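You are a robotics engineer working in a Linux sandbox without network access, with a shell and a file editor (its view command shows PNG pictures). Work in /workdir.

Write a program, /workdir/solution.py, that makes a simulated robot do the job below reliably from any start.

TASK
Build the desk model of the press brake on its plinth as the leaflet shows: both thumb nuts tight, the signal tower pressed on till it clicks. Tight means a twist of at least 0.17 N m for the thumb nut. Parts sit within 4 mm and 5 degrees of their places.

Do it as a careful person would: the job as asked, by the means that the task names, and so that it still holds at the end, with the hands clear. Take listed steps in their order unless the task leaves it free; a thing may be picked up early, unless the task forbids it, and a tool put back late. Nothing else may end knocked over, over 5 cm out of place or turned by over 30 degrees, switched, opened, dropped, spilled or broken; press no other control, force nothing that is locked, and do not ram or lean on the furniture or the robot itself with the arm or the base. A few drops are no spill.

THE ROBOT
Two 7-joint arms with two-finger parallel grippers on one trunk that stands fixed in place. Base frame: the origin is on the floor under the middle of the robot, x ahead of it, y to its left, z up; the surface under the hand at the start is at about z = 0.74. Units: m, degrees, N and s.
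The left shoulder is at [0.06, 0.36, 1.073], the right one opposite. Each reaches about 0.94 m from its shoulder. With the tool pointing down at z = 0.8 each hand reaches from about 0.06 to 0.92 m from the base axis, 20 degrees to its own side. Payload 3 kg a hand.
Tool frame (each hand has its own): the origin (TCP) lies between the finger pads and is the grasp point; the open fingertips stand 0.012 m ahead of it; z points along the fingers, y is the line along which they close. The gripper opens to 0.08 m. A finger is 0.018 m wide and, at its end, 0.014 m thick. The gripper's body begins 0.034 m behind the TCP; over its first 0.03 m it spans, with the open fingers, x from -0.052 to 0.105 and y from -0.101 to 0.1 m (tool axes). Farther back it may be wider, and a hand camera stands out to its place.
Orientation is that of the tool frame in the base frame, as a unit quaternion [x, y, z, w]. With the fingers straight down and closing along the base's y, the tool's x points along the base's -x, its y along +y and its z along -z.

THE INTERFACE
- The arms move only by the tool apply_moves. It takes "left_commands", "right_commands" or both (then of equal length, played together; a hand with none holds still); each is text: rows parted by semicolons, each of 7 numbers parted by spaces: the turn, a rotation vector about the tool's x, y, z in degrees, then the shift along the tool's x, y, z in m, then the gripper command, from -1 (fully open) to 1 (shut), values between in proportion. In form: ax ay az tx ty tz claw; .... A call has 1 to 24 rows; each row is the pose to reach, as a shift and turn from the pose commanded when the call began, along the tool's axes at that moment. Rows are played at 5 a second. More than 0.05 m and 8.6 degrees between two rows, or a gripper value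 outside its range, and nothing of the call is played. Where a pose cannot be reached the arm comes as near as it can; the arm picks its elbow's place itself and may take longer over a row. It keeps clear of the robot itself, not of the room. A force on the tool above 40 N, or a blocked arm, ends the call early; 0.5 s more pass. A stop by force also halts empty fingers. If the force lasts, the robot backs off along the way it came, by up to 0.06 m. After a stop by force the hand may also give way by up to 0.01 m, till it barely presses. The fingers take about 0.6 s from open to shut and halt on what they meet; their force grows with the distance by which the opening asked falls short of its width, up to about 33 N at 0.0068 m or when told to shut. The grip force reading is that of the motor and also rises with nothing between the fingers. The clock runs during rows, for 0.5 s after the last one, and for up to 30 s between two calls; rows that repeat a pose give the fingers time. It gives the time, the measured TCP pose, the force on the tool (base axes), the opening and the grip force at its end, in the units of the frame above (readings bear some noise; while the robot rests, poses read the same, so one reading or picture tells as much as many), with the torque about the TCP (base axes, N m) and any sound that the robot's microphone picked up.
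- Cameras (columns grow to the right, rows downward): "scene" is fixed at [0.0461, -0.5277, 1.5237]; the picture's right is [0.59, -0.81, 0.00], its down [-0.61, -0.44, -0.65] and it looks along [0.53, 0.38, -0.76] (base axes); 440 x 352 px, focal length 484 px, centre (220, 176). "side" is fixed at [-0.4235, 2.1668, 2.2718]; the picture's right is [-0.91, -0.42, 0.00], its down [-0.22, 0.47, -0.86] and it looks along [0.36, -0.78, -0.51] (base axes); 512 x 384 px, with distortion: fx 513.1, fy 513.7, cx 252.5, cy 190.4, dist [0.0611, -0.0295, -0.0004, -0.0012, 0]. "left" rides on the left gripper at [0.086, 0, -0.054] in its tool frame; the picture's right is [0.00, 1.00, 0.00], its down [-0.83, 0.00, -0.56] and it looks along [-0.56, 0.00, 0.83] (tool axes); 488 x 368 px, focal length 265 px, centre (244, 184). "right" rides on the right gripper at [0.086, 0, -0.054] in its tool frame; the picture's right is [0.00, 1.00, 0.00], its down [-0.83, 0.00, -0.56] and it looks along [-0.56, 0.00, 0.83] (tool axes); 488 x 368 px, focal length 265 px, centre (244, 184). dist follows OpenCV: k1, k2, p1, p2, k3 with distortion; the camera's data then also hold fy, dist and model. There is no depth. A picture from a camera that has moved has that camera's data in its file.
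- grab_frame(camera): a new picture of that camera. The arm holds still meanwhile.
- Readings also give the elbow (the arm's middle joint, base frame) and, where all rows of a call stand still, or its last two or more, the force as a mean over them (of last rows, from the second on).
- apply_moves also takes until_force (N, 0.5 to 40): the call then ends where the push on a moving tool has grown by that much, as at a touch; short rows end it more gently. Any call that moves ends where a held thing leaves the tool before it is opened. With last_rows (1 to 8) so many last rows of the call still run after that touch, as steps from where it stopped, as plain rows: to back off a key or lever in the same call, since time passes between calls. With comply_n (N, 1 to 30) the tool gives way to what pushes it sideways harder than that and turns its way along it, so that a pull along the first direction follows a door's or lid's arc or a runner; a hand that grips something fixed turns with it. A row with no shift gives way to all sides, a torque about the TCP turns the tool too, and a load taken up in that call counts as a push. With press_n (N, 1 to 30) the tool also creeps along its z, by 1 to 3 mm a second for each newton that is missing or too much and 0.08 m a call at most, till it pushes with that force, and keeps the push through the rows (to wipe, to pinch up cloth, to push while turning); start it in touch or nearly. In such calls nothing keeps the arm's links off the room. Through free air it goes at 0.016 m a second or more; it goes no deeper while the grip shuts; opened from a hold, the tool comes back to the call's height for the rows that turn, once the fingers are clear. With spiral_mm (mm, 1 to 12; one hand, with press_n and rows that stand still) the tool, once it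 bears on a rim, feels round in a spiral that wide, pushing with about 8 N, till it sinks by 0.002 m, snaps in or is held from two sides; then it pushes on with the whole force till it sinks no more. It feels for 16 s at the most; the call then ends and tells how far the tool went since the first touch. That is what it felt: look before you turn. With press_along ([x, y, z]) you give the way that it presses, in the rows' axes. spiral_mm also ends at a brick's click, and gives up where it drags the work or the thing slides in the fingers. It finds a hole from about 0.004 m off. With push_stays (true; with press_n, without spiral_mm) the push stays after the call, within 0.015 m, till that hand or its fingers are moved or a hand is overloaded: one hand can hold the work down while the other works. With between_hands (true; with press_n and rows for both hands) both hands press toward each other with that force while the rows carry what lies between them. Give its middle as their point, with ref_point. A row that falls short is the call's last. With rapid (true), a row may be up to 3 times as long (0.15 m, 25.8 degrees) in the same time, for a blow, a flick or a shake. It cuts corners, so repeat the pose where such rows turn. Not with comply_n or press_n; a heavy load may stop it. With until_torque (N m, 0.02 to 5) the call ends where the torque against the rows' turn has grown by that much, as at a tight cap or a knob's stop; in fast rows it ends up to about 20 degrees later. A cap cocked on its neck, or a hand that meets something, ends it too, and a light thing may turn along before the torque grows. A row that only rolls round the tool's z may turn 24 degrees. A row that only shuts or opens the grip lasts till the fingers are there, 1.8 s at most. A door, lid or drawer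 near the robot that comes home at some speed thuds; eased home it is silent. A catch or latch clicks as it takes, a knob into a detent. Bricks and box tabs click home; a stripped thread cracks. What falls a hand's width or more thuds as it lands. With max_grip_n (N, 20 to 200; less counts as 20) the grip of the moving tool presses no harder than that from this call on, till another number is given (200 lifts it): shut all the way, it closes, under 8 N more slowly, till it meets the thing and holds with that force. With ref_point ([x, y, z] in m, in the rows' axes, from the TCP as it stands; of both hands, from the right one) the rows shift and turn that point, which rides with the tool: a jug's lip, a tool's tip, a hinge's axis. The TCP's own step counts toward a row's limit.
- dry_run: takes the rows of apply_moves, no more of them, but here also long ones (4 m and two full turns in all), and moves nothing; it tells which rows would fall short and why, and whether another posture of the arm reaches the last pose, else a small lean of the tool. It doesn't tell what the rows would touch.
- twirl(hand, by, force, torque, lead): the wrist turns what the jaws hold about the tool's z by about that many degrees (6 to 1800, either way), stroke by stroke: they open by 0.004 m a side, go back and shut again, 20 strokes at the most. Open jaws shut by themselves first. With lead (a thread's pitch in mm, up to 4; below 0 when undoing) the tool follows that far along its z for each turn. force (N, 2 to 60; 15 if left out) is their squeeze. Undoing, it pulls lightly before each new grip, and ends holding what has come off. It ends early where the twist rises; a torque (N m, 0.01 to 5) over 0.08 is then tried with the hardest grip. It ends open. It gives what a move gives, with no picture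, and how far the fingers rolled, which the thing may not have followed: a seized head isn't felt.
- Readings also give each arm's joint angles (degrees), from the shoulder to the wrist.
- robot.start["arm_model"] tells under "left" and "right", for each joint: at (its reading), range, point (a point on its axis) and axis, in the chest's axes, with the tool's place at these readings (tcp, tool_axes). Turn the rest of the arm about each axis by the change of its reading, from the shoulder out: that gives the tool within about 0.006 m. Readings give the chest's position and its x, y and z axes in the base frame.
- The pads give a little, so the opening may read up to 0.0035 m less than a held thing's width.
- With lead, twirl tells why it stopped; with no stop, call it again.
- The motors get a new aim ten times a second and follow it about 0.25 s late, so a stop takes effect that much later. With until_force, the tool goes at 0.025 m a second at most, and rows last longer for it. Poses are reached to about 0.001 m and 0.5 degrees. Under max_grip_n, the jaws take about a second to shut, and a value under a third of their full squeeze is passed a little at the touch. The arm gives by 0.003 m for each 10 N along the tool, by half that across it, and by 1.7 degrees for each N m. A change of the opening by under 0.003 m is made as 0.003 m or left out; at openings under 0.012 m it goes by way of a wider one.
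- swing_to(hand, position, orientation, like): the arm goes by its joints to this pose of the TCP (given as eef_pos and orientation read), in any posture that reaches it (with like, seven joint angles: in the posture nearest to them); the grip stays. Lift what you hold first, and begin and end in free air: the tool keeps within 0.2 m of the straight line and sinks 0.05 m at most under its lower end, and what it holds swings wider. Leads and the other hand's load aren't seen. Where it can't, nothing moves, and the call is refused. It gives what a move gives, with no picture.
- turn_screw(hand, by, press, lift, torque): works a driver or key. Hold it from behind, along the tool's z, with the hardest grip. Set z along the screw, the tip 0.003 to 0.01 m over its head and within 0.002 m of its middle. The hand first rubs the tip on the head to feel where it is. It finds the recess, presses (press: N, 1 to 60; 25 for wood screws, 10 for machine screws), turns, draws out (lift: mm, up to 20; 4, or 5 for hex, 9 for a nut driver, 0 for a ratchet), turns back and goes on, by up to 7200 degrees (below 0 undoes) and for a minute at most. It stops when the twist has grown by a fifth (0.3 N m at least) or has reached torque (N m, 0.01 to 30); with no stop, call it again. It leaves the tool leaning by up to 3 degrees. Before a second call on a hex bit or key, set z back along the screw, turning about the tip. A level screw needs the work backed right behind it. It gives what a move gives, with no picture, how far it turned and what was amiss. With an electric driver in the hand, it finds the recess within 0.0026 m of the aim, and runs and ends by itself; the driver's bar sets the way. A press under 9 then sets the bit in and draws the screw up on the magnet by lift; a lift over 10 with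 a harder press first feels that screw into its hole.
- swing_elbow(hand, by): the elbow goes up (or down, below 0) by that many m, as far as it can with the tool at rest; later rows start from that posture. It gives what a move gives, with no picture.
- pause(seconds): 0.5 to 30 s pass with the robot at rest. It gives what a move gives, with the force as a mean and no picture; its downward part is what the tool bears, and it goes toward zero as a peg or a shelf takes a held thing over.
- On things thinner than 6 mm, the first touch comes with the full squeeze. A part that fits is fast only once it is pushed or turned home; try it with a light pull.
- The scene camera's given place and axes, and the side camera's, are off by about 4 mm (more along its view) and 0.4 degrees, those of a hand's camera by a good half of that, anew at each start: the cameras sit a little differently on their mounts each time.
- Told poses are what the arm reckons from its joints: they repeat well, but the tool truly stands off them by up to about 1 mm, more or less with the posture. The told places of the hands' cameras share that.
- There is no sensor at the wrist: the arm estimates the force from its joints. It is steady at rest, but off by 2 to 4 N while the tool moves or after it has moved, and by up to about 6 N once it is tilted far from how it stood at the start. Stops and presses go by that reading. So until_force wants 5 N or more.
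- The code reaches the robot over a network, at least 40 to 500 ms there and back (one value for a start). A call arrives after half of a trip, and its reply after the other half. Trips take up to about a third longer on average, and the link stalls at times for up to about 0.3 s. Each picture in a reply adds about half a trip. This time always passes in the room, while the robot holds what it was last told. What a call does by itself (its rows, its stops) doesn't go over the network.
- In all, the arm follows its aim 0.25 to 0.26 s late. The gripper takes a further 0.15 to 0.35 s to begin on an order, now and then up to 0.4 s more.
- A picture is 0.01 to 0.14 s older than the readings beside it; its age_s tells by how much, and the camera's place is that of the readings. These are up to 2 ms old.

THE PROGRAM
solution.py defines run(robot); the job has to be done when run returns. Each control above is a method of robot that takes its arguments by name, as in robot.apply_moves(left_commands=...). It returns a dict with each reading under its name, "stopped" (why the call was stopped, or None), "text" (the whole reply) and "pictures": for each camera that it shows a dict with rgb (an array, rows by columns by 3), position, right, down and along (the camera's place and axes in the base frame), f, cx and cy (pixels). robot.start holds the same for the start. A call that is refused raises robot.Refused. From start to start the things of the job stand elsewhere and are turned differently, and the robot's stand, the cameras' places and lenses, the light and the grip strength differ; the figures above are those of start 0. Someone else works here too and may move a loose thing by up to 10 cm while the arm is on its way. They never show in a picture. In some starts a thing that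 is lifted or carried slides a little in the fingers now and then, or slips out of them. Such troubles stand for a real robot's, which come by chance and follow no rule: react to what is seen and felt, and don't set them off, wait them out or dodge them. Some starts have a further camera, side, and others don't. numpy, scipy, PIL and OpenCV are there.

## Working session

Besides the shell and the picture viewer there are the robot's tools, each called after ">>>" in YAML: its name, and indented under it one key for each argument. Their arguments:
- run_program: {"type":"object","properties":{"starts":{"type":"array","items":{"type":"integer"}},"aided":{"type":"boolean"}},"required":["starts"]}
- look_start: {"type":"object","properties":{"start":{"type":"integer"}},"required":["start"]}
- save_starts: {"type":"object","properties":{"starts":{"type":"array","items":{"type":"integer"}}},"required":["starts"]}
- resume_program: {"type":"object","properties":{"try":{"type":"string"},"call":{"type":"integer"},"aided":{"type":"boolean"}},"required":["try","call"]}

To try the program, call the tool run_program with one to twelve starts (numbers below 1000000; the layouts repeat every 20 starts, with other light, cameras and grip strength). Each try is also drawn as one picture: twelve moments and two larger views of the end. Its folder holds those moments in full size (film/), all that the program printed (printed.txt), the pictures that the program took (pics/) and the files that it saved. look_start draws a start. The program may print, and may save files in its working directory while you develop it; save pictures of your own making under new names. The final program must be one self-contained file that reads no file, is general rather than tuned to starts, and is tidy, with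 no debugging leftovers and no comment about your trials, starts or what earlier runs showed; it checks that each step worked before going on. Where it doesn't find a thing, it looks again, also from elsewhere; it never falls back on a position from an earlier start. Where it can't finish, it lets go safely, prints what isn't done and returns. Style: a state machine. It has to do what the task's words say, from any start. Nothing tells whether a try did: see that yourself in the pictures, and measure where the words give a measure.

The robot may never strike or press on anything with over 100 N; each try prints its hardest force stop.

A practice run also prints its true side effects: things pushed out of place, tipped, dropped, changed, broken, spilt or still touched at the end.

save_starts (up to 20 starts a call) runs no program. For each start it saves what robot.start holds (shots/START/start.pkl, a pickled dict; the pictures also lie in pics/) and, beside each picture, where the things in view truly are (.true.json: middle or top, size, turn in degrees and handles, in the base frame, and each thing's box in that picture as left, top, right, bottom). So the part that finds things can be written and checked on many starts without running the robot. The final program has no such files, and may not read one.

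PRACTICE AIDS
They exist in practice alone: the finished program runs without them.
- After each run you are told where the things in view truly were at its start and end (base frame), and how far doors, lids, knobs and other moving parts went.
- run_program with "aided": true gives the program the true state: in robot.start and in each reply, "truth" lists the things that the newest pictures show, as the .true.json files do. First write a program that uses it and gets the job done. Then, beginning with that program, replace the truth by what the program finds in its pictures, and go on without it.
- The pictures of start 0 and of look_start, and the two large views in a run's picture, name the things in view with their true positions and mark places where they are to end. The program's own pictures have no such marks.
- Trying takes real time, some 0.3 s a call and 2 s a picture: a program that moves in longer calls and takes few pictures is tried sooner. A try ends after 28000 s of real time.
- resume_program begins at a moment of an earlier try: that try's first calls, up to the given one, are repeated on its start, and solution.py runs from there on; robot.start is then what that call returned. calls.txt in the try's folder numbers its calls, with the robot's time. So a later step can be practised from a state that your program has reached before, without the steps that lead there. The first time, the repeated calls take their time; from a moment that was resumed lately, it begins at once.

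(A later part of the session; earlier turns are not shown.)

```bash
cd /workdir && ls && wc -l src/*.py dev/*.py tools/*.py && cat build.py && cat src/a_geom.py src/b_models.py
```

```text
build.py
dev
log.txt
pics
runs
shots
solution.py
src
start0
tools
view
   182 src/a_geom.py
   156 src/b_models.py
   337 src/c_vision.py
   166 src/d_arm.py
   117 src/e_bench.py
   225 src/f_plan.py
   277 src/g_job.py
    37 dev/base0.py
    30 dev/collect1.py
    23 dev/exp_posture.py
    22 dev/exp_press.py
    83 dev/hooks.py
    31 dev/kin0.py
    54 tools/cal0.py
    36 tools/data.py
    51 tools/dims.py
    34 tools/geo.py
    15 tools/layouts.py
    16 tools/leaf.py
    15 tools/lg.py
    12 tools/mont.py
    12 tools/partview.py
    36 tools/plantest.py
    37 tools/vw.py
  2004 total
"""build.py [final] | [dev] [extra.py ...] [ck=runs/X/ck_N.pkl:STATE]"""
import sys,glob,base64,zlib,re
src='\n\n'.join(open(f).read() for f in sorted(glob.glob('/workdir/src/*.py')))
if 'final' not in sys.argv:
    src+=open('/workdir/dev/hooks.py').read()
    for a in sys.argv[1:]:
        if a.startswith('ck='):
            f,st=a[3:].split(':');src+='_CK = (%s, %r, %r)\n'%(re.search(r'ck_(\d+)',f)[1],base64.b64encode(zlib.compress(open(f,'rb').read())),st)
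        elif a.endswith('.py'): src+=open(a).read()
        else: src+=a+'\n'
open('/workdir/solution.py','w').write(src);compile(src,'solution.py','exec');print(len(src.split('\n')),'lines')
"""Builds the desk model of the press brake, step by step as its leaflet shows."""

import itertools
from collections import Counter
from dataclasses import dataclass
from enum import Enum, auto

import cv2
import numpy as np
from numpy.linalg import inv as inverse
from scipy.optimize import least_squares
from scipy.spatial import cKDTree
from scipy.spatial.transform import Rotation

MM = 0.001
UP = np.array([0.0, 0.0, 1.0])


# ---------------------------------------------------------------- poses (4 x 4 matrices)

def pose(position=(0, 0, 0), rotation=None):
    result = np.eye(4)
    result[:3, 3] = position
    if rotation is not None:
        result[:3, :3] = rotation
    return result


def shift(x=0.0, y=0.0, z=0.0):
    return pose((x, y, z))


def raised(frame, height):
    return shift(z=height) @ frame


def turn(axis, degrees):
    c, s = np.cos(np.radians(degrees)), np.sin(np.radians(degrees))
    i, j = {"x": (1, 2), "y": (2, 0), "z": (0, 1)}[axis]
    result = np.eye(4)
    result[i, i], result[i, j], result[j, i], result[j, j] = c, -s, s, c
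    return result


def apply(frame, points):
    return np.asarray(points) @ frame[:3, :3].T + frame[:3, 3]


def nudge(vector):
    """The pose for a shift (m) and a rotation vector (rad), or a stack of poses for rows of them."""
    result = np.tile(np.eye(4), (*vector.shape[:-1], 1, 1))
    result[..., :3, 3], result[..., :3, :3] = vector[..., :3], Rotation.from_rotvec(vector[..., 3:6]).as_matrix()
    return result


def offset(frame):
    """The shift and the rotation vector of a pose."""
    return np.r_[frame[:3, 3], Rotation.from_matrix(frame[:3, :3]).as_rotvec()]


def gap(first, second):
    """Distance (m) and angle (degrees) between two poses."""
    change = offset(inverse(first) @ second)
    return np.linalg.norm(change[:3]), np.degrees(np.linalg.norm(change[3:]))


def heading(frame):
    return np.degrees(np.arctan2(frame[1, 0] - frame[0, 1], frame[0, 0] + frame[1, 1]))


def lean(frame):
    return np.degrees(np.arccos(np.clip(frame[2, 2], -1, 1)))


def wrap(degrees, period=360.0):
    return (degrees + period / 2) % period - period / 2


def unit(vectors):
    return vectors / np.maximum(np.linalg.norm(vectors, axis=-1, keepdims=True), 1e-12)


# ---------------------------------------------------------------- shapes

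class Prism:
    """Outlines (mm; inner ones are holes) drawn out along one axis from low to high."""

    def __init__(self, axis, low, high, *outlines, colour=None):
        self.order = {"x": [1, 2, 0], "y": [0, 2, 1], "z": [0, 1, 2]}[axis]
        self.low, self.high, self.colour = low * MM, high * MM, colour
        self.loops = [np.array(outline, float) * MM for outline in outlines]
        self.starts = np.vstack(self.loops)
        self.sides = np.vstack([np.roll(loop, -1, 0) - loop for loop in self.loops])
        self.before = np.vstack([loop - np.roll(loop, 1, 0) for loop in self.loops])
        self.corners = np.vstack([self.lift(self.starts, self.low), self.lift(self.starts, self.high)])

    def lift(self, flat, height):
        points = np.empty((len(flat), 3))
        points[:, self.order[:2]] = flat
        points[:, self.order[2]] = height
        return points

    def encloses(self, flat):
        rel = flat[:, None] - self.starts
        spans = (rel[..., 1] < 0) != (rel[..., 1] < self.sides[:, 1])
        left = (rel[..., 0] * self.sides[:, 1] - rel[..., 1] * self.sides[:, 0]) * self.sides[:, 1] < 0
        return (spans & left).sum(1) % 2 == 1

    def hides(self, points, eye):
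        """Which of the lines from the points to the eye pass through the prism."""
        rays = eye - points
        rays = np.where(np.abs(rays) < 1e-9, 1e-9, rays)
        near, far = (self.corners.min(0) - points) / rays, (self.corners.max(0) - points) / rays
        enter = np.maximum(np.minimum(near, far).max(1), 0.002)
        leave = np.minimum(np.maximum(near, far).min(1), 1.0)
        hidden = leave - enter > 1e-4
        if hidden.any():
            first = (points + rays * (enter + 2e-5)[:, None])[hidden][:, self.order[:2]]
            run = (rays * (leave - enter - 4e-5)[:, None])[hidden][:, self.order[:2]][:, None]
            rel = self.starts - first[:, None]
            cross = run[..., 0] * self.sides[:, 1] - run[..., 1] * self.sides[:, 0] + 1e-18
            on_ray = (rel[..., 0] * self.sides[:, 1] - rel[..., 1] * self.sides[:, 0]) / cross
            on_side = (rel[..., 0] * run[..., 1] - rel[..., 1] * run[..., 0]) / cross
            crosses = ((on_ray > 0) & (on_ray < 1) & (on_side >= 0) & (on_side <= 1)).any(1)
            hidden[hidden] = crosses | self.encloses(first)
        return hidden

    def rim(self, spacing):
        """Middles and spans of short pieces of the outlines."""
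        counts = np.maximum(1, np.round(np.linalg.norm(self.sides, axis=1) / spacing)).astype(int)
        side = np.repeat(np.arange(len(counts)), counts)
        number = np.arange(len(side)) - np.repeat(np.cumsum(counts) - counts, counts)
        spans = self.sides[side] / counts[side, None]
        return self.starts[side] + spans * (number[:, None] + 0.5), spans

    def layers(self, spacing):
        """Middles and thickness of thin slices along the axis."""
        count = max(1, round((self.high - self.low) / spacing))
        thickness = (self.high - self.low) / count
        return self.low + (np.arange(count) + 0.5) * thickness, thickness

    def edges(self, eye, spacing):
        """Middles and spans of pieces of the creases and of the outline as the eye sees it."""
        flat, spans = self.rim(spacing)
        sight = eye[self.order[:2]] - self.starts
        facing = [s[:, 0] * sight[:, 1] - s[:, 1] * sight[:, 0] for s in (self.sides, self.before)]
        sharp = (unit(self.sides) * unit(self.before)).sum(1) < 0.8
        uprights = self.starts[sharp | (facing[0] * facing[1] < 0)]
        heights, thickness = self.layers(spacing)
        points = [self.lift(flat, self.low), self.lift(flat, self.high)] + [self.lift(uprights, h) for h in heights]
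        spans = [self.lift(spans, 0)] * 2 + [self.lift(uprights * 0, thickness)] * len(heights)
        return np.vstack(points), np.vstack(spans)

    def faces(self, spacing):
        """Middles of patches of the surface, and their normals, as long as the patches are large."""
        flat, spans = self.rim(spacing)
        heights, thickness = self.layers(spacing)
        least, size = self.starts.min(0), np.ptp(self.starts, axis=0)
        counts = np.maximum(1, np.round(size / spacing)).astype(int)
        grid = least + (np.indices(counts).reshape(2, -1).T + 0.5) * size / counts
        grid = grid[self.encloses(grid)]
        points = [self.lift(grid, self.low), self.lift(grid, self.high)] + [self.lift(flat, h) for h in heights]
        normals = [self.lift(grid * 0, np.prod(size / counts))] * 2
        normals += [self.lift(spans[:, ::-1] * [thickness, -thickness], 0)] * len(heights)
        return np.vstack(points), np.vstack(normals)


def rectangle(x0, x1, y0, y1):
    return [(x0, y0), (x1, y0), (x1, y1), (x0, y1)]


def circle(radius, x=0.0, y=0.0):
    angles = np.arange(24) * np.pi / 12
    return np.c_[x + 1.005 * radius * np.cos(angles), y + 1.005 * radius * np.sin(angles)]


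def mirrored(half):
    return half + [(-x, y) for x, y in reversed(half)]


def block(x0, x1, y0, y1, z0, z1, colour=None):
    return Prism("z", z0, z1, rectangle(x0, x1, y0, y1), colour=colour)
# ---------------------------------------------------------------- the kit (sizes in mm)

TABLE_Z = 0.74
HAND = [(-21, 21, -102, 102, -70, -35), (-32, 32, -104, 104, -125, -70), (-54, -20, -25, 25, -90, -35),
        (66, 106, -22, 22, -80, -34), (20, 80, -8, 8, -95, -55), (-62, 62, -62, 62, -260, -105)]


class Kind:
    """One sort of thing. Its z is up when it is in place, and the fingers close along its y.

    symmetry: the turn about z after which it looks the same (0: any turn)
    grips: x and z of each grasp point and the width between the fingers there, the best one first
    cross_grips: the same for fingers that close along its x
    travel: how far above its place it may first touch the model
    bypass: where, from its place, it comes down to get past a neighbour
    """

    def __init__(self, name, prisms, symmetry=360, grips=(), cross_grips=(), travel=15, bypass=None):
        self.name, self.prisms, self.symmetry, self.turns = name, prisms, symmetry, symmetry > 0
        self.grips = [(*np.multiply(grip, MM), yaw) for yaw, some in ((0, grips), (90, cross_grips)) for grip in some]
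        self.travel = travel * MM
        self.bypass = np.array(bypass or (0, 0, travel)) * MM
        self.corners = np.vstack([prism.corners for prism in prisms])
        self.middle = (self.corners.min(0) + self.corners.max(0)) / 2
        self.size = np.linalg.norm(np.ptp(self.corners, axis=0))
        spacing = max(6 * MM, self.size / 40)
        self.cloud = np.vstack([self.corners] + [prism.edges(np.ones(3), spacing)[0] for prism in prisms]
                               + [prism.faces(2 * spacing)[0] for prism in prisms])
        faces = [prism.faces(max(2 * MM, self.size / 40)) for prism in prisms]
        self.patches, self.normals = map(np.vstack, zip(*faces))
        self.colours = [prism.colour for prism, (points, _) in zip(prisms, faces) for _ in points]

    def alike(self, frame):
        """The poses in which it looks the same as in this one."""
        return [frame @ turn("z", degrees) for degrees in range(0, 360, self.symmetry or 15)]

    def on_table(self, frame):
        return shift(z=TABLE_Z - apply(frame, self.corners)[:, 2].min()) @ frame


def plate(outline, colour):
    return Prism("y", -1.5, 1.5, outline, colour=colour)


def drum(radius, low, high, colour, bore=0.0, x=0.0):
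    return Prism("z", low, high, *[circle(r, x) for r in (radius, bore) if r], colour=colour)


def tab(half):
    return [(half - 2, -15), (half, -12), (half, 0)]


def notch(depth):
    return [(57, 0), (60, 6), (60, depth), (64, depth), (64, 6), (67, 0), (74, 0)]


def slot(x, y, half_x=2.2, half_y=2.2):
    return rectangle(x - half_x, x + half_x, y - half_y, y + half_y)


PLINTH = Kind("plinth", [Prism(
    "z", -18, 0, rectangle(-106, 106, -60, 60), slot(16, -32, half_x=40.7), slot(16, 10, half_x=20.7),
    slot(-46, 16, half_y=30.7), slot(78, 16, half_y=30.7), circle(5.6, -90, -40), circle(5.6, -90, 36),
    colour="light")])
PLATE_RACK = Kind("rack of plates", [block(-86, 86, -80, 117, -18, -1, "light")])
FRAME_RACK = Kind("rack of frames", [block(-120, 60, -62, 62, -18, -1, "light")])
LEAFLET = Kind("leaflet", [Prism("x", -210, 210, [(0, 0), (148, 257), (175, 0)], colour="light")])

GAUGE = Kind("back gauge", [
    plate(mirrored(tab(19.7) + [(25.9, 0), (25.9, 30.3), (43.9, 30.3), (43.9, 48)]), "grey"),
    block(-36, -28, -14.4, -1.5, 42.8, 47.4, "yellow"), block(28, 36, -14.4, -1.5, 42.8, 47.4, "yellow")],
    grips=[(0, 36, 3), (0, 44, 3), (14, 44, 3), (-14, 44, 3)])
BED = Kind("bed", [
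    plate(mirrored(tab(39.7) + [(69.9, 0), (69.9, 44), (52.2, 44), (50.3, 41), (50.3, 36)]), "grey")],
    symmetry=180, grips=[(0, 27, 3), (0, 33, 3), (35, 32, 3), (-35, 32, 3), (61, 39, 3), (-61, 39, 3)])
DIE = Kind("die", [
    Prism("x", -50, 50, mirrored([(1.85, 8), (1.85, 1.5), (2.85, 0), (7, 0), (7, 16), (3.5, 16), (0.01, 12)]),
          colour="grey")], symmetry=180, grips=[(0, 14.5, 14), (25, 14.5, 14), (-25, 14.5, 14)], travel=16)
FRAME = Kind("side frame", [
    plate([(-22, -15), (34, -15), (36, -12), (36, 0), (46, 0), (46, 120), (37.2, 120), (36, 117), (36, 104),
           (32, 104), (32, 117), (30.8, 120), (-38.8, 120), (-40, 117), (-40, 98), (-44, 98), (-44, 117),
           (-45.2, 120), (-52, 120), (-52, 80), (4, 80), (10, 74), (10, 36), (4, 30), (-39, 30), (-39, 0),
           (-24, 0), (-24, -12)], "teal"),
    drum(2.9, 120, 130, "grey")], grips=[(17, 107, 3), (17, 114, 3), (-17, 107, 3), (-22, 114, 3)], bypass=(3, 0, 44))
TIE_BAR = Kind("tie bar", [plate(mirrored(notch(22) + [(74, 37.3)]), "grey")],
               symmetry=180, grips=[(0, 31, 3), (35, 33, 3), (-35, 33, 3)], travel=38)
RAM = Kind("ram", [
    plate(mirrored(notch(28) + [(74, 49.8), (53, 49.8), (51.5, 45), (30.5, 45), (29, 49.8)]), "red"),
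    plate(rectangle(-46, 46, -14, 0), "grey")],
    symmetry=180, grips=[(0, 38, 3), (0, 45, 3), (35, 41, 3), (-35, 41, 3)], travel=50)
HOUSING = Kind("drive housing", [
    block(-14.7, 14.7, -10.1, 3.5, 0.4, 40.5, "teal"), block(-13, 13, -10.4, -10.1, 2, 38.5, "cream"),
    Prism("x", -10, 10, [(3.5, 35.5), (7.5, 35.5), (7.5, 23.7), (10.4, 23.7), (10.4, 38.2), (3.5, 38.2)],
          colour="teal")], grips=[(0, 35, 20.7)], cross_grips=[(0, 35, 29.4)], travel=17, bypass=(0, -2, 42))
COVER = Kind("top cover", [
    Prism("z", 0, 3, rectangle(-74, 74, -24, 24), circle(3.6, -62), circle(3.6, 62), colour="dark"),
    block(-23.5, 23.5, -16.9, 16.9, 3, 19.5, "dark"), drum(2.8, 19.5, 29, "grey")],
    symmetry=180, grips=[(0, 18, 34)], cross_grips=[(0, 18, 47)], travel=10)
NUT = Kind("thumb nut", [drum(7, 0, 6, "yellow"), drum(11.8, 6, 13.5, "yellow", bore=3.1)],
           symmetry=0, grips=[(0, 15, 24)], travel=7)
TOWER = Kind("signal tower", [
    drum(6.8, 0, 9.5, "dark"), drum(6.8, 9.5, 16.6, "green"), drum(6.8, 16.6, 24, "yellow"), drum(6.8, 24, 31, "red")],
    symmetry=0, grips=[(0, 22, 14)], travel=10)
POST = Kind("fence post", [drum(5, -15, 0, "red"), drum(6.8, 0, 77.6, "red"), drum(3, 77.6, 91, "red")],
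            symmetry=0, grips=[(0, 92, 6)])
PANEL = Kind("fence panel", [
    Prism("y", -1.5, 1.5, rectangle(-30, 30, 0, 76), rectangle(-26, 26, 4, 36.5), rectangle(-26, 26, 39.5, 72),
          colour="dark"),
    drum(8, 67.3, 76, "dark", bore=3.5, x=-38), drum(8, 67.3, 76, "dark", bore=3.5, x=38)],
    symmetry=180, grips=[(21, 80, 3), (-21, 80, 3)], travel=81)


class Thing:
    """A thing and where it is believed to be (None: not known).

    seat: its place in the plinth's frame; bearers: the things that it is set on
    rack, berth: the rack that it comes in and its place there
    """

    def __init__(self, kind, seat=None, bearers=(), rack=None, berth=None):
        self.kind, self.seat, self.bearers, self.rack, self.berth = kind, seat, list(bearers), rack, berth
        self.pose = None
        self.fitted = False

    @property
    def middle(self):
        return apply(self.pose, self.kind.middle)

    @property
    def cloud(self):
        return apply(self.pose, self.kind.cloud)


def place(x, y, z, degrees=0):
    return shift(x * MM, y * MM, z * MM) @ turn("z", degrees)


def make_kit():
    """The plinth, the two racks, the leaflet, and the parts of each of the leaflet's steps."""
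    plinth, plates, frames = Thing(PLINTH, seat=np.eye(4)), Thing(PLATE_RACK), Thing(FRAME_RACK)
    gauge = Thing(GAUGE, place(16, 10, 0), [plinth], plates, place(0, -50, 0))
    bed = Thing(BED, place(16, -32, 0), [plinth], plates, place(0, 0, 0))
    die = Thing(DIE, place(16, -32, 28), [bed])
    sides = [Thing(FRAME, place(x, 10, 0, 90), [plinth], frames, place(berth, -6, 0, 90))
             for x, berth in ((-46, -96), (78, -46))]
    ram = Thing(RAM, place(16, -32, 70), sides, plates, place(0, 100, -1))
    tie_bar = Thing(TIE_BAR, place(16, 44, 82), sides, plates, place(0, 50, -15))
    housings = [Thing(HOUSING, place(x, -37.6, 79.5), [ram]) for x in (-25, 57)]
    cover = Thing(COVER, place(16, 10, 120), sides)
    nuts = [Thing(NUT, place(x, 10, 123), [cover] + sides) for x in (-46, 78)]
    tower = Thing(TOWER, place(16, 10, 139.5), [cover])
    posts = [Thing(POST, place(-90, y, 0), [plinth], frames, place(42, berth, 0))
             for y, berth in ((36, -32), (-40, 32))]
    panel = Thing(PANEL, place(-90, -2, 10.3, 90), posts, frames, place(0, 0, -15, 90))
    steps = [[gauge, bed], [die], sides, [ram, tie_bar], housings, [cover], nuts, [*posts, tower], [panel]]
    return plinth, [plates, frames], Thing(LEAFLET), steps
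```

```bash
cd /workdir && cat src/g_job.py && cat dev/hooks.py
```

```text
# ---------------------------------------------------------------- the job

SURVEY_SPOTS = [(0.52, 0.33, -25), (0.76, 0.33, -12), (0.76, 0.11, 0), (0.52, 0.08, -25)]
ORBIT = [(65, 0), (-20, 20), (-20, -25), (-100, 0), (-165, -15)]
SIDE_STEPS = [(0, 0), (0, 0), (1.2, 0), (-1.2, 0), (0, 1), (0, -1), (2.5, 0), (-2.5, 0)]
TRIES_PER_PART = 7


class State(Enum):
    SURVEY = auto()
    CHOOSE = auto()
    SEARCH = auto()
    APPROACH = auto()
    GRASP = auto()
    TOW = auto()
    CARRY = auto()
    AIM = auto()
    SET_DOWN = auto()
    INSERT = auto()
    TIGHTEN = auto()
    PRESS = auto()
    INSPECT = auto()
    FINISH = auto()
    DONE = auto()


class Job:
    """The state machine. Each state is the method of its name, which returns the next state."""

    def __init__(self, robot):
        self.robot = robot
        self.arms = [Arm(robot, "left"), Arm(robot, "right")]
        self.arms[1].other, self.arms[0].other = self.arms
        self.bench = Bench()
        self.planner = Planner(self.bench, self.arms)
        self.plan = None
        self.sought = None
        self.in_hand = None
        self.misses = 0
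        self.tries = Counter()

    def run(self, state=State.SURVEY):
        while state is not State.DONE:
            state = getattr(self, state.name.lower())()

    # ------------------------------------------------------------ moves that several states share

    def retire(self, arm):
        if gap(arm.aim, arm.rest)[0] > 0.02:
            arm.sweep(*self.planner.route(arm, arm.rest)[0])

    def travel(self, arm, goal, load=None):
        self.retire(arm.other)
        return arm.sweep(*self.planner.route(arm, goal, load)[0], step=0.04 if load is None else 0.03)

    def look_at(self, arm, point, yaw, **wishes):
        arm.asked_opening = FULL_OPENING
        self.travel(arm, self.planner.vantage(arm, point, yaw, **wishes))
        return arm.look()

    def overview(self, yaw=0):
        """Pictures of the whole table, from high above everything on it."""
        views = []
        for arm in self.arms:
            arm.asked_opening = FULL_OPENING
            arm.sweep(raised(arm.aim, max(0, 1.05 - arm.aim[2, 3])), arm.rest)
        for arm in self.arms:
            for x, y, pitch in SURVEY_SPOTS:
                arm.sweep(looking((x, y * arm.sign, TABLE_Z), 0.39, yaw * arm.sign, pitch))
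                views.append(arm.look())
            arm.sweep(arm.rest)
        return views

    def follow_hand(self):
        self.plan.part.pose = self.plan.arm.pose @ self.in_hand

    def let_go(self):
        arm = self.plan.arm
        arm.set_opening(max(arm.read("opening"), self.plan.width) + RELEASE_ROOM)
        arm.go(raised(arm.aim, HOVER), step=0.01)

    def lost(self):
        self.let_go()
        self.retire(self.plan.arm.other)
        self.sought = self.plan.part
        return State.SEARCH

    # ------------------------------------------------------------ the states

    def survey(self):
        """Finds everything on the table and calibrates the cameras on the plinth."""
        bench = self.bench
        views = self.overview()
        bench.table = Chart(views, []).table()
        large = [bench.plinth, *bench.racks, bench.leaflet]
        if not all([bench.search(thing, views) for thing in large]):
            return State.FINISH
        close = [self.look_at(arm, bench.plinth.middle, yaw * arm.sign, distance=0.23, pitch=pitch)
                 for arm in self.arms for yaw, pitch in ORBIT]
        if not calibrate(self.arms, bench.plinth, views + close, bench.things):
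            return State.FINISH
        for rack in bench.racks:
            align(bench.group(rack), views, bench.things, slack(6, 6, yaw=2))
        for part in bench.parts:
            if part.pose is None:
                bench.search(part, views)
        return State.CHOOSE

    def choose(self):
        """Plans the next move of the leaflet's first unfinished step."""
        step = next((step for step in self.bench.steps if not all(part.fitted for part in step)), [])
        parts = [part for part in step if not part.fitted]
        if not parts:
            return State.FINISH
        self.sought = next((part for part in parts if part.pose is None), None)
        if self.sought:
            return State.SEARCH
        self.plan = self.planner.next_plan(parts)
        if not self.plan:
            return State.FINISH
        self.tries[self.plan.part] += 1
        return State.APPROACH if self.tries[self.plan.part] <= TRIES_PER_PART else State.FINISH

    def search(self):
        """Looks for a thing round the spot where it was last seen, then all over the table."""
        thing, bench = self.sought, self.bench
        self.planner.handy.clear()
        if thing.pose is not None:
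            arm = min(self.arms, key=lambda arm: arm.strain(tool(thing.middle)) - arm.sign * thing.middle[1])
            views = [self.look_at(arm, thing.middle, yaw * arm.sign, distance=0.24) for yaw in (30, -60)]
            if bench.recognise(thing, views) or bench.search(thing, views):
                return State.CHOOSE
        for yaw in (0, -35):
            if bench.search(thing, self.overview(yaw)):
                return State.CHOOSE
        return State.FINISH

    def approach(self):
        """Goes over the part and makes sure that it is still there."""
        plan, bench = self.plan, self.bench
        arm, part = plan.arm, plan.part
        part.pose = plan.start
        arm.asked_opening = plan.width + FINGER_ROOM
        if not self.travel(arm, raised(plan.start @ plan.grip, HOVER)):
            return State.CHOOSE
        views = [arm.look()]
        self.sought = bench.plinth if part.fitted else part.rack or part
        if not bench.recognise(self.sought, views):
            return State.SEARCH
        if self.sought is not part:
            align([part], views, bench.things, slack(0.6, 0.6, roll=1.5, pitch=1 * (part.kind is POST)))
        distance, angle = gap(plan.start, part.pose)
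        return State.GRASP if distance < 6 * MM and angle < 6 else State.CHOOSE

    def grasp(self):
        """Takes the part and, unless it serves as a handle, lifts it clear."""
        plan = self.plan
        arm, part = plan.arm, plan.part
        if not arm.go(part.pose @ plan.grip, step=0.005, until_force=10):
            return self.lost()
        arm.set_opening(0)
        if not arm.holds(plan.width):
            return self.lost()
        missed = (inverse(arm.pose) @ part.pose @ plan.grip)[:3, 3]
        self.in_hand = pose(missed * (1, 0, 1)) @ inverse(plan.grip)
        if plan.purpose is Purpose.TOW:
            return State.TOW
        part.rack = None
        arm.go(raised(arm.aim, HOVER), step=0.006)
        return State.CARRY if arm.holds(plan.width) else self.lost()

    def tow(self):
        """Slides the plinth by the plate in the fingers."""
        plan, bench = self.plan, self.bench
        before = plan.arm.pose
        plan.arm.go(raised(plan.goal @ inverse(plan.start) @ plan.arm.aim, -0.5 * MM), step=0.004, hold=2)
        bench.put(bench.plinth, shift(*(plan.arm.pose - before)[:2, 3]) @ bench.plinth.pose)
        self.let_go()
        self.sought = bench.plinth
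        return State.SEARCH

    def carry(self):
        """Brings the part over its goal, and the idle hand's camera beside it."""
        plan = self.plan
        self.follow_hand()
        over = raised(plan.goal @ pose(plan.part.kind.bypass), SLIDE)
        self.travel(plan.arm, over @ inverse(self.in_hand), plan.part)
        self.follow_hand()
        if not plan.arm.holds(plan.width):
            return self.lost()
        plan.arm.other.asked_opening = FULL_OPENING
        plan.arm.other.sweep(*self.planner.route(plan.arm.other, self.planner.witness(plan))[0])
        self.misses = 0
        return State.AIM

    def aim(self):
        """Finds the held part and its goal in the pictures of both hands."""
        plan, bench = self.plan, self.bench
        views = [plan.arm.look(), plan.arm.other.look()]
        self.follow_hand()
        if plan.purpose is Purpose.FIT:
            if not bench.locate_model(*views):
                return State.FINISH
            plan.goal = bench.locate_seat(plan.part, views)
        bench.check_hold(plan.part, views, plan.arm.pose)
        self.in_hand = inverse(plan.arm.pose) @ plan.part.pose
        return State.INSERT if plan.purpose is Purpose.FIT else State.SET_DOWN

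    def set_down(self):
        """Stands the part on the table."""
        plan = self.plan
        goal = plan.goal @ inverse(self.in_hand)
        plan.arm.go(raised(goal, 0.014), step=0.01)
        plan.arm.go(raised(goal, -1 * MM), step=0.0015, until_force=6)
        plan.part.pose = plan.goal
        self.let_go()
        self.retire(plan.arm.other)
        return State.CHOOSE

    def insert(self):
        """Lowers the part into its place; where it lands on an edge, the next try goes a little to one side."""
        plan = self.plan
        arm, kind = plan.arm, plan.part.kind
        goal = plan.goal @ inverse(self.in_hand)
        goal = shift(*apply(turn("z", arm.twist(goal)), (*SIDE_STEPS[self.misses], 0)) * MM) @ goal
        beside = pose(plan.goal[:3, :2] @ kind.bypass[:2]) @ goal
        arm.go(raised(beside, kind.bypass[2] + 0.012), raised(beside, kind.travel + 0.008), step=0.006)
        arm.go(raised(goal, kind.travel + 0.004), step=0.002, hold=1)
        arm.go(raised(goal, -1.5 * MM), step=0.0015, until_force=7)
        if not arm.holds(plan.width):
            return self.lost()
        if kind is NUT:
            return State.TIGHTEN
        if kind is TOWER:
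            return State.PRESS
        self.misses += 1
        if arm.pose[2, 3] - goal[2, 3] > 3 * MM and self.misses < len(SIDE_STEPS):
            arm.go(raised(goal, kind.travel + 0.014), step=0.005, hold=2)
            return State.AIM
        return State.INSPECT

    def tighten(self):
        arm = self.plan.arm
        arm.go(hold=4, press_n=6, spiral_mm=3)
        for _ in range(4):
            arm.twirl(by=900, force=15, torque=0.25, lead=1.0)
            if "twist" in arm.reply["text"]:
                break
        return State.INSPECT

    def press(self):
        arm = self.plan.arm
        arm.go(hold=4, press_n=26, spiral_mm=3)
        return State.INSPECT

    def inspect(self):
        """Lets go, and checks with both cameras that the part sits in its place."""
        arm, part, bench = self.plan.arm, self.plan.part, self.bench
        self.let_go()
        part.pose = self.plan.goal
        views = [arm.look(), arm.other.look()]
        self.retire(arm.other)
        part.fitted = bench.locate_model(*views) and bench.seated(part, views)
        self.sought = part
        return State.CHOOSE if part.fitted else State.SEARCH

    def finish(self):
        """Takes the hands clear and tells what is left undone."""
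        for arm in self.arms:
            self.retire(arm)
        undone = [part.kind.name for part in self.bench.parts if not part.fitted]
        print("Not done: " + ", ".join(undone) if undone else "The model is built.")
        return State.DONE


def run(robot):
    Job(robot).run()


# ================================================================ development hooks
import pickle as _pk, time as _time, sys as _sys, types as _types, copy as _copy, io as _io, base64 as _b64, zlib as _zl
cv2.setNumThreads(1)
np.set_printoptions(precision=2, suppress=True, linewidth=200)
_LOG = open('log.txt', 'w'); _D = _types.SimpleNamespace(n=0, job=None, views=0, truth=None, clock=0, depth=0, state=None)
_K = np.array([1e3, 1e3, 1e3, 57.3, 57.3, 57.3])
def _log(*a): print(*a, file=_LOG, flush=True)
class _P(_pk.Pickler):
    def persistent_id(s, o):
        if isinstance(o, _Spy): return ('robot', '')
        if isinstance(o, Kind): return ('g', [k for k, v in _G.items() if v is o][0])
        if isinstance(o, Enum): return (type(o).__name__, o.name)
        if isinstance(o, type) and _G.get(o.__name__) is o: return ('g', o.__name__)
class _U(_pk.Unpickler):
    def persistent_load(s, p): return _D.robot if p[0] == 'robot' else _G[p[1]] if p[0] == 'g' else _G[p[0]][p[1]]
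_G = globals()
def _dumps(o):
    b = _io.BytesIO(); _P(b).dump(o); return b.getvalue()
class _Spy:
    def __init__(s, r): s.r = r; s.start = r.start; s.Refused = r.Refused
    def __getattr__(s, name):
        def call(**k):
            _D.n += 1
            try: r = getattr(s.r, name)(**k)
            except s.Refused as e: _log('   REFUSED', name, e); raise
            _D.truth = r.pop('truth', None) or _D.truth
            if name == 'grab_frame':
                _D.views += 1
                with open('views.pkl', 'ab') as f: _pk.dump(dict(pic=r['pictures'][k['camera']], side=k['camera'], job=_dumps(_D.job), truth=_D.truth, state=_D.state, n=_D.views), f)
                _log('   #%d view %d %s' % (_D.n, _D.views, k['camera'])); return r
            side = k.get('hand') or ('left' if 'left_commands' in k else 'right'); _D.clock = r.get('clock', _D.clock)
            ex = [l[:400] for l in r['text'].split('\n') if not l.startswith(('left_', 'right_', 'left joints', 'right joints', 'chest', 'clock', 'stops so'))]
            if name == 'dry_run': _log('   dry', ex); return r
            _log('   #%d %.0fs %s' % (_D.n, _D.clock, side[0]), {a: b for a, b in k.items() if 'commands' not in a and a != 'hand'} or '', np.array(r[side + '_eef_pos']) * 1e3, 'F', np.array(r[side + '_force']), 'Mz', r[side + '_moment'][2], 'o %.1f g %.0f' % (r[side + '_opening'] * 1e3, r[side + '_grip_force']), *ex)
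            return r
        return call
def _truth_err(t):
    if not _D.truth or t.pose is None: return ''
    c = [u for u in _D.truth if u['name'].endswith(t.kind.name)]
    if not c: return ''
    u = min(c, key=lambda u: np.linalg.norm(u['centre'] - t.middle))
    return 'truth-est %s yaw %.0f tilt %s' % (t.pose[:3, :3].T @ (u['centre'] - t.middle) * 1e3, wrap(u['yaw'] + 90 * (t.kind in (FRAME, PANEL)) - heading(t.pose), t.kind.symmetry or .01), u['tilt'])
_align = align
def align(things, views, world, bounds, *a, **k):
    p = things[0].pose; r = _align(things, views, world, bounds, *a, **k)
    if not _D.depth: _log('     align', things[0].kind.name, len(things), offset(inverse(p) @ things[0].pose) * _K, 'e %.2f c %.2f' % (edge_match(things, views, world), colour_match(things, views, world)), _truth_err(things[0]))
    return r
def _quiet(f, say):
    def g(*a, **k):
        _D.depth += 1; t = _time.process_time(); r = f(*a, **k); _D.depth -= 1; _log('    ', say(r, *a), '%.1fs' % (_time.process_time() - t)); return r
    return g
Bench.search = _quiet(Bench.search, lambda r, b, t, v, *a: 'search %s %s' % (t.kind.name, (t.middle, round(heading(t.pose)), round(lean(t.pose)), round(b.match(b.group(t), v), 2), _truth_err(t)) if r else None))
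calibrate = _quiet(calibrate, lambda r, arms, *a: 'calibrate %s %s' % (r, [str(np.r_[offset(x.mount) * _K, x.bias * 1e3]) for x in arms]))
_play = Arm.play
def _play2(s, poses, **k):
    r = _play(s, poses, **k); _log('        err', (s.pose - poses[-1])[:3, 3] * 1e3, 'q', np.round(s.read('joint angles')).astype(int), 'elb', np.array(s.read('elbow')), '' if r else 'NOT ARRIVED'); return r
Arm.play = _play2
def _wrap(name):
    f = getattr(Job, name)
    def g(s):
        _D.job = s; _D.state = name; p = s.plan
        if name == 'choose' and _STOP(s): name2 = 'finish'; _log('STOP'); open('ck_%d.pkl' % _D.n, 'wb').write(_dumps(s)); return State.FINISH
        if name in ('choose', 'aim', 'finish', 'tighten', 'press', 'search'): open('ck_%d.pkl' % _D.n, 'wb').write(_dumps(s))
        d = ''
        if name == 'approach': d = '%s %s %s cost %.1f pitch %.0f grip %s' % (p.purpose.name, p.part.kind.name, p.arm.side, p.cost, lean(p.grip @ DOWN), p.grip[:3, 3] * 1e3)
        elif name == 'search': d = s.sought.kind.name
        elif p and name != 'choose': d = p.part.kind.name
        _log(name.upper(), d, '@%d t=%.0f cpu=%.0f' % (_D.n, _D.clock, _time.process_time()))
        return f(s)
    setattr(Job, name, g)
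for _s in State:
    if _s.name != 'DONE': _wrap(_s.name.lower())
_STOP = lambda job: False
_CK = None
def run(robot):
    _D.robot = r = _Spy(robot)
    if _CK:
        _D.n = _CK[0]; job = _U(_io.BytesIO(_zl.decompress(_b64.b64decode(_CK[1])))).load(); state = State[_CK[2]]
        for k, v in vars(Job(r)).items(): vars(job).setdefault(k, v)
    else: job, state = Job(r), State.SURVEY
    job.run(state)
```

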